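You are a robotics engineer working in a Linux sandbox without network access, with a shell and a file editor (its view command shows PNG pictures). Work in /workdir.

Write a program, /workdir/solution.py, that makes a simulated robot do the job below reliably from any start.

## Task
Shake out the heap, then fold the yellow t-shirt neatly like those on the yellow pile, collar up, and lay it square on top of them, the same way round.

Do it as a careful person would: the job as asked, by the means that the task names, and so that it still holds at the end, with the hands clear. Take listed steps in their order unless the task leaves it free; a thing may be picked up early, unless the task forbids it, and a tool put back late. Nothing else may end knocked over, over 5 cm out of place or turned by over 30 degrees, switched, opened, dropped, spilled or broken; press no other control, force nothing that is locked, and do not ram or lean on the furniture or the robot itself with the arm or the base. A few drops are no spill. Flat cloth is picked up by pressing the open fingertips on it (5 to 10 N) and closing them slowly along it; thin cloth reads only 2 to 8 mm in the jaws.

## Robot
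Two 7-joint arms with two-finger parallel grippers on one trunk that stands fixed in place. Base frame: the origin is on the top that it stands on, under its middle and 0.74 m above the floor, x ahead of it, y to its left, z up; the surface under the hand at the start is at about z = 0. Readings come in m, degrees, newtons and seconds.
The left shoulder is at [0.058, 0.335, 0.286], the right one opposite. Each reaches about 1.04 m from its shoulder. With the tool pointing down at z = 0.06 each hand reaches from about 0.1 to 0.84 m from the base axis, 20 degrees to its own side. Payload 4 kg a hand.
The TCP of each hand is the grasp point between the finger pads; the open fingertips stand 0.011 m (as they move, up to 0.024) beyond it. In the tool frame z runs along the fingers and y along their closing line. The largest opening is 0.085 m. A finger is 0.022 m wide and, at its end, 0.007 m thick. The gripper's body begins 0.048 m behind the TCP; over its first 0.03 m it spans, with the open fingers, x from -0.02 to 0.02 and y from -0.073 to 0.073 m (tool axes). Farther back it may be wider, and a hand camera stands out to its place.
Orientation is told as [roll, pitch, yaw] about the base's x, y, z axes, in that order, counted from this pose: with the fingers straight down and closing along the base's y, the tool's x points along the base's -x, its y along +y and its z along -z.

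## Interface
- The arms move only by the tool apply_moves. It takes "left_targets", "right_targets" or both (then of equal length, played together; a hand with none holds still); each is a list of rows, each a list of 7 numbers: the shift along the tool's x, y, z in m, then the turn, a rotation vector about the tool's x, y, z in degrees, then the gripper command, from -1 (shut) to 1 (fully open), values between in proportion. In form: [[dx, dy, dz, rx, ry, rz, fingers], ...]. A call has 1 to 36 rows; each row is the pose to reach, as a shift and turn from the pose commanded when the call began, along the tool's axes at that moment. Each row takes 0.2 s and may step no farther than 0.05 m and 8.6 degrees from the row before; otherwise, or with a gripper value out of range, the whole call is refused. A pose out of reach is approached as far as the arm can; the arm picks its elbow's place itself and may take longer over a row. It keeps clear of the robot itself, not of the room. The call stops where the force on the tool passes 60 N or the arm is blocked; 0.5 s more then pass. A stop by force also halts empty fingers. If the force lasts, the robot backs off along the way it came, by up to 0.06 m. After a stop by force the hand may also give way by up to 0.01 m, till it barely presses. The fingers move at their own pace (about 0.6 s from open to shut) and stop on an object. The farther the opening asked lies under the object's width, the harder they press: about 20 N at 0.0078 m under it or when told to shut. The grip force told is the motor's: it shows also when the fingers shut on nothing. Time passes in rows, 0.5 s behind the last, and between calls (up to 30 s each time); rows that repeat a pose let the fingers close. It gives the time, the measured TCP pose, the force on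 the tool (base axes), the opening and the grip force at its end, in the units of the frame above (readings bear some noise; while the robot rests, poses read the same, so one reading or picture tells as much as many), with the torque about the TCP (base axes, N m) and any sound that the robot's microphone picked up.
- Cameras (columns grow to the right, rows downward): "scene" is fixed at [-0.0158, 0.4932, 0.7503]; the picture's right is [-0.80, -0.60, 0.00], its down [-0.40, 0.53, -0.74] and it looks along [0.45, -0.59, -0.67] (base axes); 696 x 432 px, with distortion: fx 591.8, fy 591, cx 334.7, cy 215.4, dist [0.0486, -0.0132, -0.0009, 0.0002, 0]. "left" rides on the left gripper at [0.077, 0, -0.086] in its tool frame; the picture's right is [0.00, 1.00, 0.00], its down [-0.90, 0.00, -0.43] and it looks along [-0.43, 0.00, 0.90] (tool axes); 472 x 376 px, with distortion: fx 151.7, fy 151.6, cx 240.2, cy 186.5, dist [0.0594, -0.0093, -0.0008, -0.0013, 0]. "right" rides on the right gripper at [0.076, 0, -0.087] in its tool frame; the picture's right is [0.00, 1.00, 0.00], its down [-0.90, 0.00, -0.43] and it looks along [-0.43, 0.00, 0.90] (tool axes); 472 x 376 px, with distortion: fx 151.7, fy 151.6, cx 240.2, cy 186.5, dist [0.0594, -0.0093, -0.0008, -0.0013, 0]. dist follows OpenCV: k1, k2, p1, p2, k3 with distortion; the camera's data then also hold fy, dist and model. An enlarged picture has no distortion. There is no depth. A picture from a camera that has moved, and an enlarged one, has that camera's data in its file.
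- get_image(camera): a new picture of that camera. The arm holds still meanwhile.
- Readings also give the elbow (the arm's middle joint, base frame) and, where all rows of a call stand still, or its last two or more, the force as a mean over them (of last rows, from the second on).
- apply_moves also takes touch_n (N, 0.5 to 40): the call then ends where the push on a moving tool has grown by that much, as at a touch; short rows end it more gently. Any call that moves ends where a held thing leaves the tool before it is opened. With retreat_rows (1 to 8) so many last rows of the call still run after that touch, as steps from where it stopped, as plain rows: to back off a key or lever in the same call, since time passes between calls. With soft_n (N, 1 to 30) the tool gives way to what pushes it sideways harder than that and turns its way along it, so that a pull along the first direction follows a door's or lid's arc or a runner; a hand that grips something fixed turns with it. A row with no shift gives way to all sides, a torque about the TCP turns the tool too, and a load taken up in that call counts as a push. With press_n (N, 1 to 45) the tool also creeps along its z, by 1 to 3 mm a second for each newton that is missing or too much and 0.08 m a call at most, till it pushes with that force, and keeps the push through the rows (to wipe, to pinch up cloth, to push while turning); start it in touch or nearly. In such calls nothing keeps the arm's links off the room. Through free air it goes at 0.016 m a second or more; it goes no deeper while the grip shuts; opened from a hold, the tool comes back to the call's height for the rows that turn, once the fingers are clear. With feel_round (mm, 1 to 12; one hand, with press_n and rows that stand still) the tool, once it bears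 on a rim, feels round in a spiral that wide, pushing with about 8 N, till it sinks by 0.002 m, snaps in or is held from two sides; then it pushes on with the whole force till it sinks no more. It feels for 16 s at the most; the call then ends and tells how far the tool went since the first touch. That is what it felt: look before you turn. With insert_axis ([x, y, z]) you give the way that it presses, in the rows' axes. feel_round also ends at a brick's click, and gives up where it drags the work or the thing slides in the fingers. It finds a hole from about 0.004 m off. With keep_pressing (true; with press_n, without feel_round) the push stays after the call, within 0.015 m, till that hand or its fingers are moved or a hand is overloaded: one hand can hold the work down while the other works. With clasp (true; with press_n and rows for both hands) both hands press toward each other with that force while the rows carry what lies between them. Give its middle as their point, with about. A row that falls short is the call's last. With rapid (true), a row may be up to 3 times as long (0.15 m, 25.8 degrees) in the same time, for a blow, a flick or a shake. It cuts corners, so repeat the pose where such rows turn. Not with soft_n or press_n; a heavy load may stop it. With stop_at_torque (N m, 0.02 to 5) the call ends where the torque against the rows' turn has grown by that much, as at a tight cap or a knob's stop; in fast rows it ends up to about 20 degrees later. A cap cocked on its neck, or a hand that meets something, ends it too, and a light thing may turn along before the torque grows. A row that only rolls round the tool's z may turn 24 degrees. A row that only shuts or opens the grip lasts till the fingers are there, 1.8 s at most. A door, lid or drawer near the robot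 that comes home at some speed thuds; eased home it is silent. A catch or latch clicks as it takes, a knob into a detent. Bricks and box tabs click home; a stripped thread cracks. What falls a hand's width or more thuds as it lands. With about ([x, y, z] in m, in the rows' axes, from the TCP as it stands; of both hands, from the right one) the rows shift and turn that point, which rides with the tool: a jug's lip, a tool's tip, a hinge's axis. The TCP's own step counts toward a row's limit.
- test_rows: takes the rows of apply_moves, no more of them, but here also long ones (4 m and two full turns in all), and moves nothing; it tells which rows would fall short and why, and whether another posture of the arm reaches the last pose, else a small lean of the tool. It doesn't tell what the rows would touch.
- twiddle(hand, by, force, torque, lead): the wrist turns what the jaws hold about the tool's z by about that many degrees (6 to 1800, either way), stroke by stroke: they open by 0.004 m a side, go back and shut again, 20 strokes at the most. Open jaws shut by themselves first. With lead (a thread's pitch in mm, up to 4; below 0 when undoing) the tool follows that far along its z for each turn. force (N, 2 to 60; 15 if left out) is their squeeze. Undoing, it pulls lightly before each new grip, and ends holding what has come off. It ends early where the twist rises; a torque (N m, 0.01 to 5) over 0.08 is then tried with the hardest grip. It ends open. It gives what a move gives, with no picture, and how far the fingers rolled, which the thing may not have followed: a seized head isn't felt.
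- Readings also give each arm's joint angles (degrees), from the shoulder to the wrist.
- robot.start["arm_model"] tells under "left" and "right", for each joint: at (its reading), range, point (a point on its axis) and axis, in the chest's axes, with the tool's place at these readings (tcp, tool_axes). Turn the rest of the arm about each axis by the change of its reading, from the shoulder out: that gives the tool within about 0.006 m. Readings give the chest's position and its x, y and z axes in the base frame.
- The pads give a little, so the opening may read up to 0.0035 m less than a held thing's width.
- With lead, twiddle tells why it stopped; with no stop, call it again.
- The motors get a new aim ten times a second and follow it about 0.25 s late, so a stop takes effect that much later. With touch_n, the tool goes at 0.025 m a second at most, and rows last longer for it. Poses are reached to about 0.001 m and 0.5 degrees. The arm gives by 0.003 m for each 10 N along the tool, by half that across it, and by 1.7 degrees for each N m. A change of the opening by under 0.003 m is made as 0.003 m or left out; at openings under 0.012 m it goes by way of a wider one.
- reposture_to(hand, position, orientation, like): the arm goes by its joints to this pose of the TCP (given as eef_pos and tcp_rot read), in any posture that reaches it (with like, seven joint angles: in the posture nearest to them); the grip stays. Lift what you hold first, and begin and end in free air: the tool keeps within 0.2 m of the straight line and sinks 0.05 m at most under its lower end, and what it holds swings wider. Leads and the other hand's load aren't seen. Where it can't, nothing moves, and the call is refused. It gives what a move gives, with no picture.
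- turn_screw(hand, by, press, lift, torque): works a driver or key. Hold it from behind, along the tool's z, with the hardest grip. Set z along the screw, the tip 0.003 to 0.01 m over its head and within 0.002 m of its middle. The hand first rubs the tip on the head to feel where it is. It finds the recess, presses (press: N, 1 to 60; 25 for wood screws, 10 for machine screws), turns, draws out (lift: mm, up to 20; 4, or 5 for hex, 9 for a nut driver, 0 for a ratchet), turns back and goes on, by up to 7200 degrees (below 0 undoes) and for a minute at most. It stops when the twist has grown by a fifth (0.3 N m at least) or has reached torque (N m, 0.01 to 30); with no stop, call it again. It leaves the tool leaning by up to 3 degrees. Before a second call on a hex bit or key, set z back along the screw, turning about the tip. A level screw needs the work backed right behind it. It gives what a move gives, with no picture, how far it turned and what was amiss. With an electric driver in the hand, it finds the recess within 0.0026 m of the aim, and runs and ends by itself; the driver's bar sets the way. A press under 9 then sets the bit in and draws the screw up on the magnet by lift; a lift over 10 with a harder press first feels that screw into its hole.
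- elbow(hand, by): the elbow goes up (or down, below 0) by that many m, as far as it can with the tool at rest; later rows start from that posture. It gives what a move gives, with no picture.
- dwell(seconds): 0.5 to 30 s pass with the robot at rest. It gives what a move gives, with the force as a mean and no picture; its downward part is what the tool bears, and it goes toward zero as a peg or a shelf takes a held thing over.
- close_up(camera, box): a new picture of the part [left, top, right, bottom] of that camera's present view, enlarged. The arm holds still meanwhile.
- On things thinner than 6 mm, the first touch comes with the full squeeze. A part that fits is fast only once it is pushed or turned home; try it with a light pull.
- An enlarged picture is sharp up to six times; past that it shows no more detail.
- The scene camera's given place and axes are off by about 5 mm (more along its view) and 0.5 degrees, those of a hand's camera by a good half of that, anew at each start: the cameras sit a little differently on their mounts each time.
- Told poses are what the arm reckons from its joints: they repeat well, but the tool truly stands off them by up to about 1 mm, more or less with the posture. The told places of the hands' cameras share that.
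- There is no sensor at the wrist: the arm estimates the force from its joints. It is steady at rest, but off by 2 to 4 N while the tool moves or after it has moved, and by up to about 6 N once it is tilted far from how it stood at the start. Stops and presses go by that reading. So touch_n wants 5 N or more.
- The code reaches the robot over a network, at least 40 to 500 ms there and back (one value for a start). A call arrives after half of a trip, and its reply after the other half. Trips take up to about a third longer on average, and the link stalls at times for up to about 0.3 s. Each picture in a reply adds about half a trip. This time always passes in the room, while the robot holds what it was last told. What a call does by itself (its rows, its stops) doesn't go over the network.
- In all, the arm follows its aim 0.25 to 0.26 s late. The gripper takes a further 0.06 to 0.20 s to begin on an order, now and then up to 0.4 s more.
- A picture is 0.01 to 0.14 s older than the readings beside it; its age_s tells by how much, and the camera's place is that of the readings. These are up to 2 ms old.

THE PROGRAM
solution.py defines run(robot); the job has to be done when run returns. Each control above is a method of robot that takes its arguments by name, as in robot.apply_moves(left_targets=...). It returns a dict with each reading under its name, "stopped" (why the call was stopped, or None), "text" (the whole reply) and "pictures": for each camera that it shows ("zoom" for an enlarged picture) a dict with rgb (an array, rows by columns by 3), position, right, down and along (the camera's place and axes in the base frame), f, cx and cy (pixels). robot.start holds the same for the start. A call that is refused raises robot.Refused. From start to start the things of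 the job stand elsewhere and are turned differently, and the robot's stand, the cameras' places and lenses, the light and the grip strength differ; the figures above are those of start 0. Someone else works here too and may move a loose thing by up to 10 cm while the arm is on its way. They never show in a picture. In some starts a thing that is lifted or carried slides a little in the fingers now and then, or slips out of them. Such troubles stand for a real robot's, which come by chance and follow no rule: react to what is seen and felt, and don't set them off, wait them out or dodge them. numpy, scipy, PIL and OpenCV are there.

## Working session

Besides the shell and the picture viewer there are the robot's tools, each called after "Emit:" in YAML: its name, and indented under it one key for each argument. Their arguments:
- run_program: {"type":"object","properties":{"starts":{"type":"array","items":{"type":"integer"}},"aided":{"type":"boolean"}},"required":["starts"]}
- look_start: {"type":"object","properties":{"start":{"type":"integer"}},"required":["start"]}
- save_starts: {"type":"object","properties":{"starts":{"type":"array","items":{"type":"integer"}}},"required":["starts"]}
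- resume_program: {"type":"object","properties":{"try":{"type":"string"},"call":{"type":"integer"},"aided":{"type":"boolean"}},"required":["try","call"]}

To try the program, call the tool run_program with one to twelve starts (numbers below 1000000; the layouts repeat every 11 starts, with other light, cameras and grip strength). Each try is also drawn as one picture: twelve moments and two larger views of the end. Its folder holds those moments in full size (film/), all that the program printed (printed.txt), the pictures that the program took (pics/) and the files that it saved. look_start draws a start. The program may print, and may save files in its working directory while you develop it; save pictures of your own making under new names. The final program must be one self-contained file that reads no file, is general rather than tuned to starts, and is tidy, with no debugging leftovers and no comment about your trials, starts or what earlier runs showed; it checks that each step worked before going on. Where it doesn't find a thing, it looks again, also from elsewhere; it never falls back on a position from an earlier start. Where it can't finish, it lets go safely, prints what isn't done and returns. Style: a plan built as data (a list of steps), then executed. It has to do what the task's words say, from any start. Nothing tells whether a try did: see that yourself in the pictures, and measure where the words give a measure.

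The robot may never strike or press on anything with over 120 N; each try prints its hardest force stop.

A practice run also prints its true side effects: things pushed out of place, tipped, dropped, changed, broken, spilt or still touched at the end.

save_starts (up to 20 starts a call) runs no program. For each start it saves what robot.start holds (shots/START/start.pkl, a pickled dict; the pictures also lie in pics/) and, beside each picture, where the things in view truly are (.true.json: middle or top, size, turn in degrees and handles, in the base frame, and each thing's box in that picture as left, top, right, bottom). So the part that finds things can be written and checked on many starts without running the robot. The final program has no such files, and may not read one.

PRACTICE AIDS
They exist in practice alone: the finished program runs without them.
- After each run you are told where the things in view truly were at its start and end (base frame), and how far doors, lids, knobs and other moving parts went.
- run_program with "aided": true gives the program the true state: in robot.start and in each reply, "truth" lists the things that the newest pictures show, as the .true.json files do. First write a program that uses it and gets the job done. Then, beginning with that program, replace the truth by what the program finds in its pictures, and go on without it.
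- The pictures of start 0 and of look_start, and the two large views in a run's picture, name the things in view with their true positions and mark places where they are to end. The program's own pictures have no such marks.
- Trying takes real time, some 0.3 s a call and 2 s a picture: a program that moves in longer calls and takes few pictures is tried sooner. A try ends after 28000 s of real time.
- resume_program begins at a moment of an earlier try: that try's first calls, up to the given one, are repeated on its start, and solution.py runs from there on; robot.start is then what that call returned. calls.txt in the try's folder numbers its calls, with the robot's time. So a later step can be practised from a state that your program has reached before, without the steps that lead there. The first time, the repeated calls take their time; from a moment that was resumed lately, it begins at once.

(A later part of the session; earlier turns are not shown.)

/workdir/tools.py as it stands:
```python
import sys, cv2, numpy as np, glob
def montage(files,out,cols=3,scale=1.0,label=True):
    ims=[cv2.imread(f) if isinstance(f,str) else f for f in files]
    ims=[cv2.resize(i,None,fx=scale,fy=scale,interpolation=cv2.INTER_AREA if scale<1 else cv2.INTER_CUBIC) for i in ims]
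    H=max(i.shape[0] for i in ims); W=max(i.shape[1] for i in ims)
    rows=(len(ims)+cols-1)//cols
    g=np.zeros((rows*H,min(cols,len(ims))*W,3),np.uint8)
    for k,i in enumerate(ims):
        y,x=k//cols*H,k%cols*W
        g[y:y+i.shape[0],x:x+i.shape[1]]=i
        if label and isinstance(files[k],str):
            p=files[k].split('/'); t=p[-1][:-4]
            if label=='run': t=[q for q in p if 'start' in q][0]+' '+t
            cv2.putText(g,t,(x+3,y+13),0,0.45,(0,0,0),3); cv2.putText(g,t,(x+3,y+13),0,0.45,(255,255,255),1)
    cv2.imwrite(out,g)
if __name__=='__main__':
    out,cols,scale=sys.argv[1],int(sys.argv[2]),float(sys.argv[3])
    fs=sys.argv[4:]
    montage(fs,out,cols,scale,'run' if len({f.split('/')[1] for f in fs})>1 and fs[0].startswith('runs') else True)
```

```bash
cd /workdir; sed -n 1,76p solution.py; grep -n "open(\|print(\|pickle\|truth\|imwrite\|\.save\|TODO\|debug" solution.py; grep -n -i "#.*\(trial\|run \|start \|earlier\|tried\)" solution.py
```

```text
"""Shake out a heaped t-shirt, fold it and lay it on the pile, collar up.

Lengths are in metres and angles in degrees, in the base frame. A hand's pose is
(x, y, z, yaw, lean x, lean y): where its closed fingertips are, how it is turned about the
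vertical, and how far its fingers point away from straight down, toward x and y.
"""
import contextlib
import itertools
from collections import namedtuple
from functools import partial

import cv2
import numpy as np
from scipy import ndimage
from scipy.interpolate import interp1d
from scipy.linalg import block_diag
from scipy.optimize import least_squares
from scipy.spatial.transform import Rotation
from scipy.stats import theilslopes

HANDS = ("left", "right")
SIDES = np.array([1.0, -1.0])


class Trouble(Exception):
    """A step did not work."""


class Unseen(Trouble):
    """A thing is not where it was looked for."""


# ---------------------------------------------------------------- plane geometry

def vec(*values):
    return np.array(values, float)


def length(v):
    return np.linalg.norm(v, axis=-1)


def unit(v):
    return v / np.maximum(length(v), 1e-9)[..., None]


def dot(a, b):
    return (a * b).sum(-1)


def across(v):
    """The vector turned a quarter turn to the left."""
    return np.stack([-v[..., 1], v[..., 0]], -1)


def bearing(v):
    return np.degrees(np.arctan2(v[..., 1], v[..., 0]))


def toward(angle):
    return np.stack([np.cos(np.radians(angle)), np.sin(np.radians(angle))], -1)


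def wrapped(angle, about=0.0):
    return about + (angle - about + 180) % 360 - 180


def raised(xy, z):
    return np.concatenate([xy, np.broadcast_to(z, xy.shape[:-1])[..., None]], -1)


def excess(value):
    return np.maximum(value, 0.0)


# ---------------------------------------------------------------- the arms
1813:                print(f"Not done: {', '.join(names[index:])} ({trouble}).")
1816:            print(f"Could not {step.name} ({trouble}). Going back to: {names[index]}.")
1554:        self.last_try = False        # whether the present step cannot be tried again
```

View /workdir/runs/038_start240/film.png

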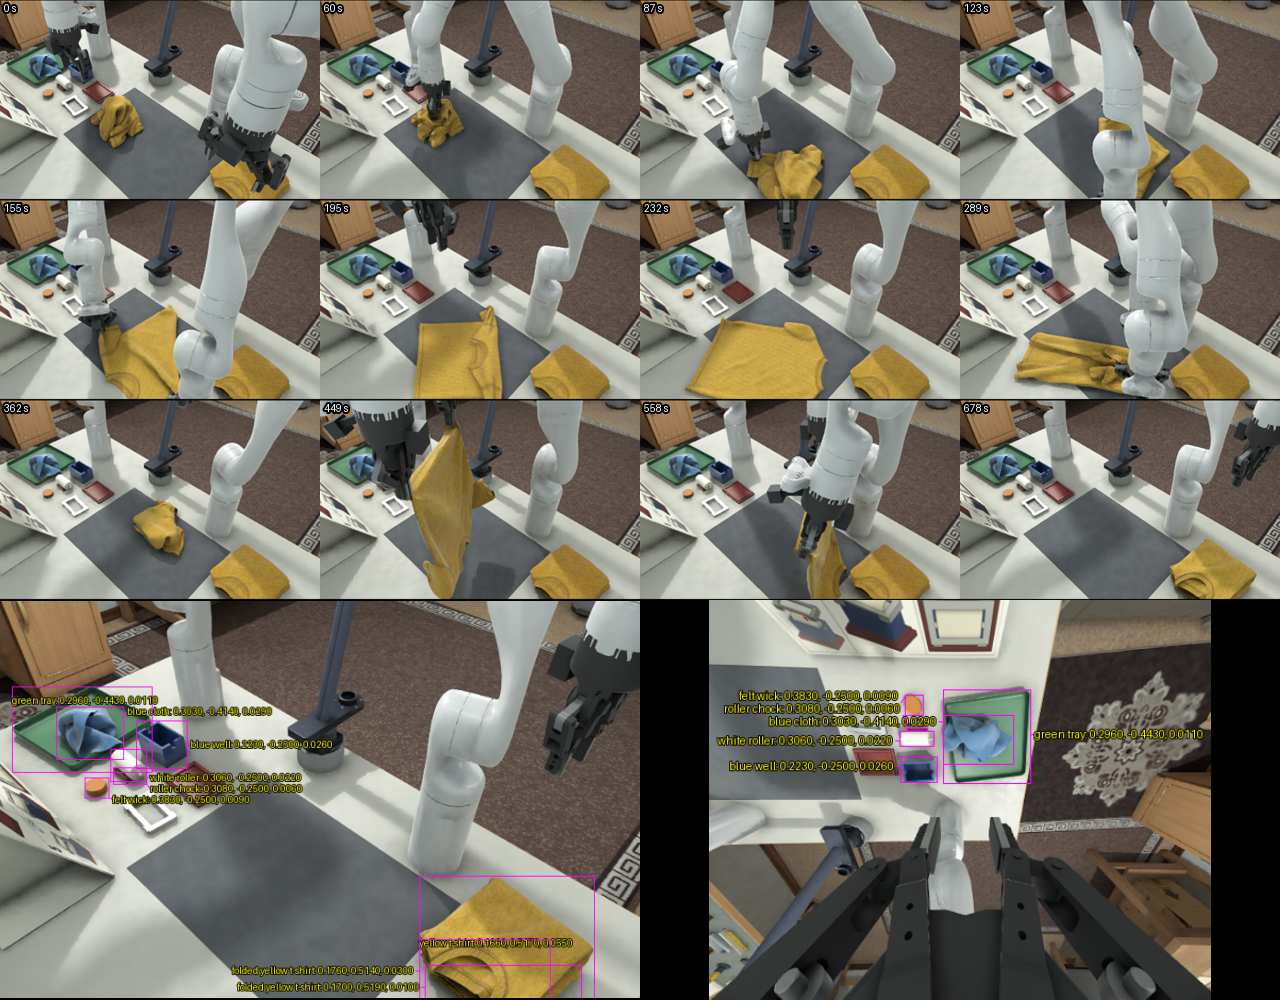

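```bash
cd /workdir; export OMP_NUM_THREADS=1 OPENBLAS_NUM_THREADS=1; cat t_zs.py; python3 t_zs.py 234 240
```

```text
"""all zooms of a self-contained start, seen from above"""
import sys,pickle
from core import *
from tools import montage
def aimed(p,z):
    H,W=p['rgb'].shape[:2]; r=p['along']+p['right']*(W/2-p['cx'])/p['f']+p['down']*(H/2-p['cy'])/p['f']
    return (p['position']+r*(z-p['position'][2])/r[2])[:2]
if __name__=='__main__':
  ims=[]
  for d,Z,pile in pickle.load(open('tmp/zooms.pkl','rb')):
    if d[-3:] not in sys.argv[1:]: continue
    for n,h,p in Z:
        im=np.ascontiguousarray(Grid(Place(aimed(p,0),0),.27,.003).view(p,.005)[0][::-1,::-1,::-1]); cv2.putText(im,f"{d[-3:]}.{n}",(2,14),0,.45,(255,255,255),1); ims.append(im)
  montage(ims,'tmp/m.png',10,.95)
```

View /workdir/tmp/m.png

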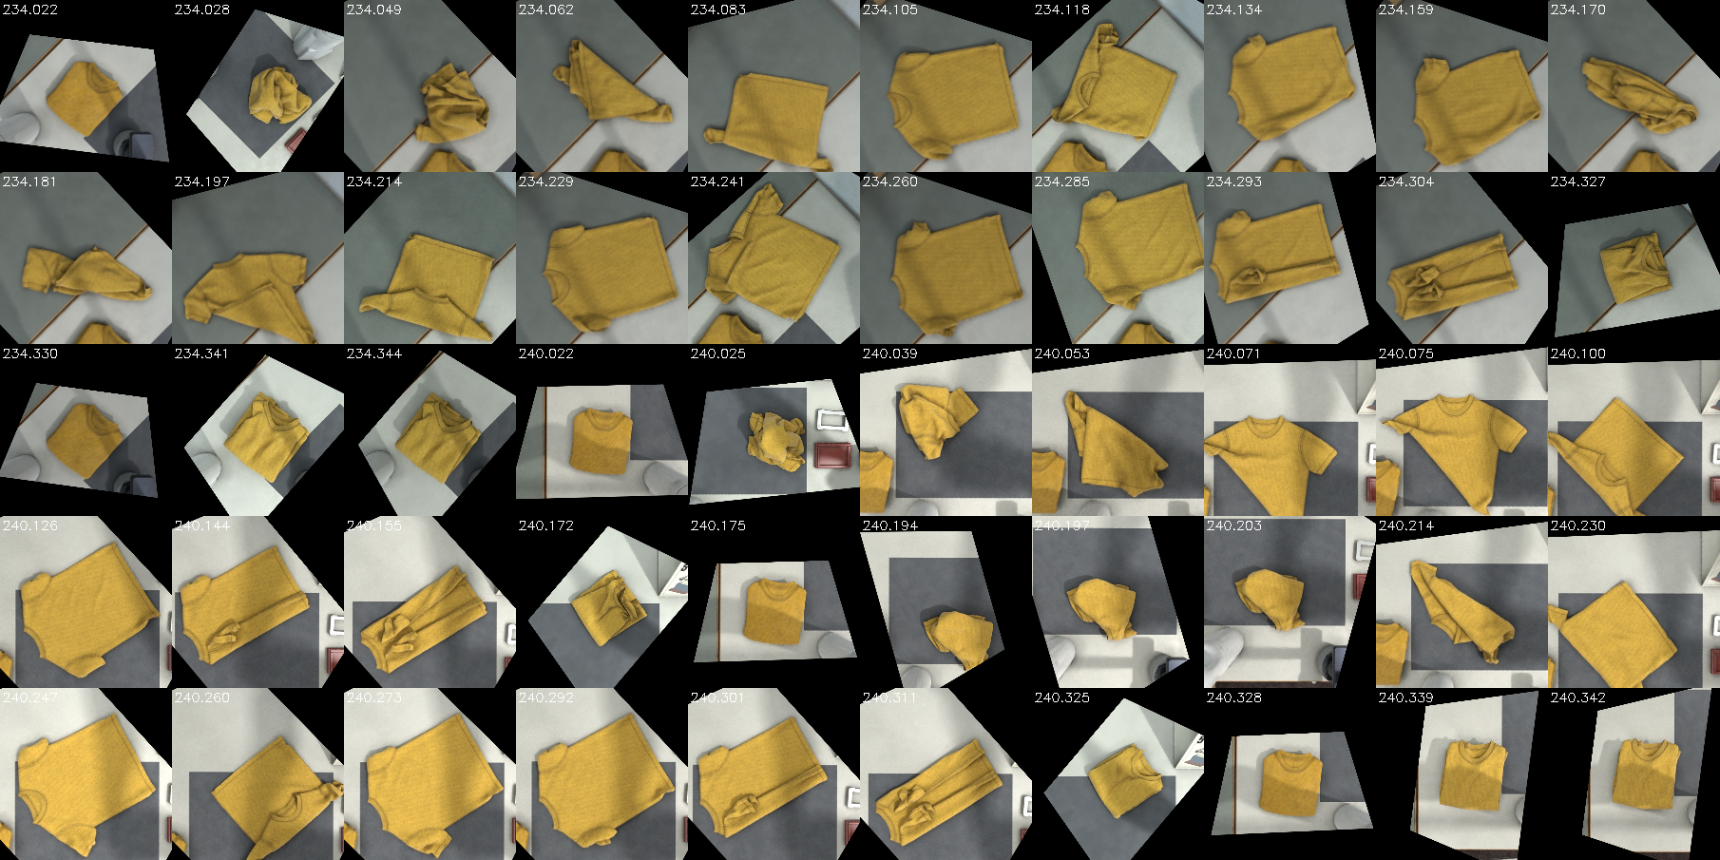

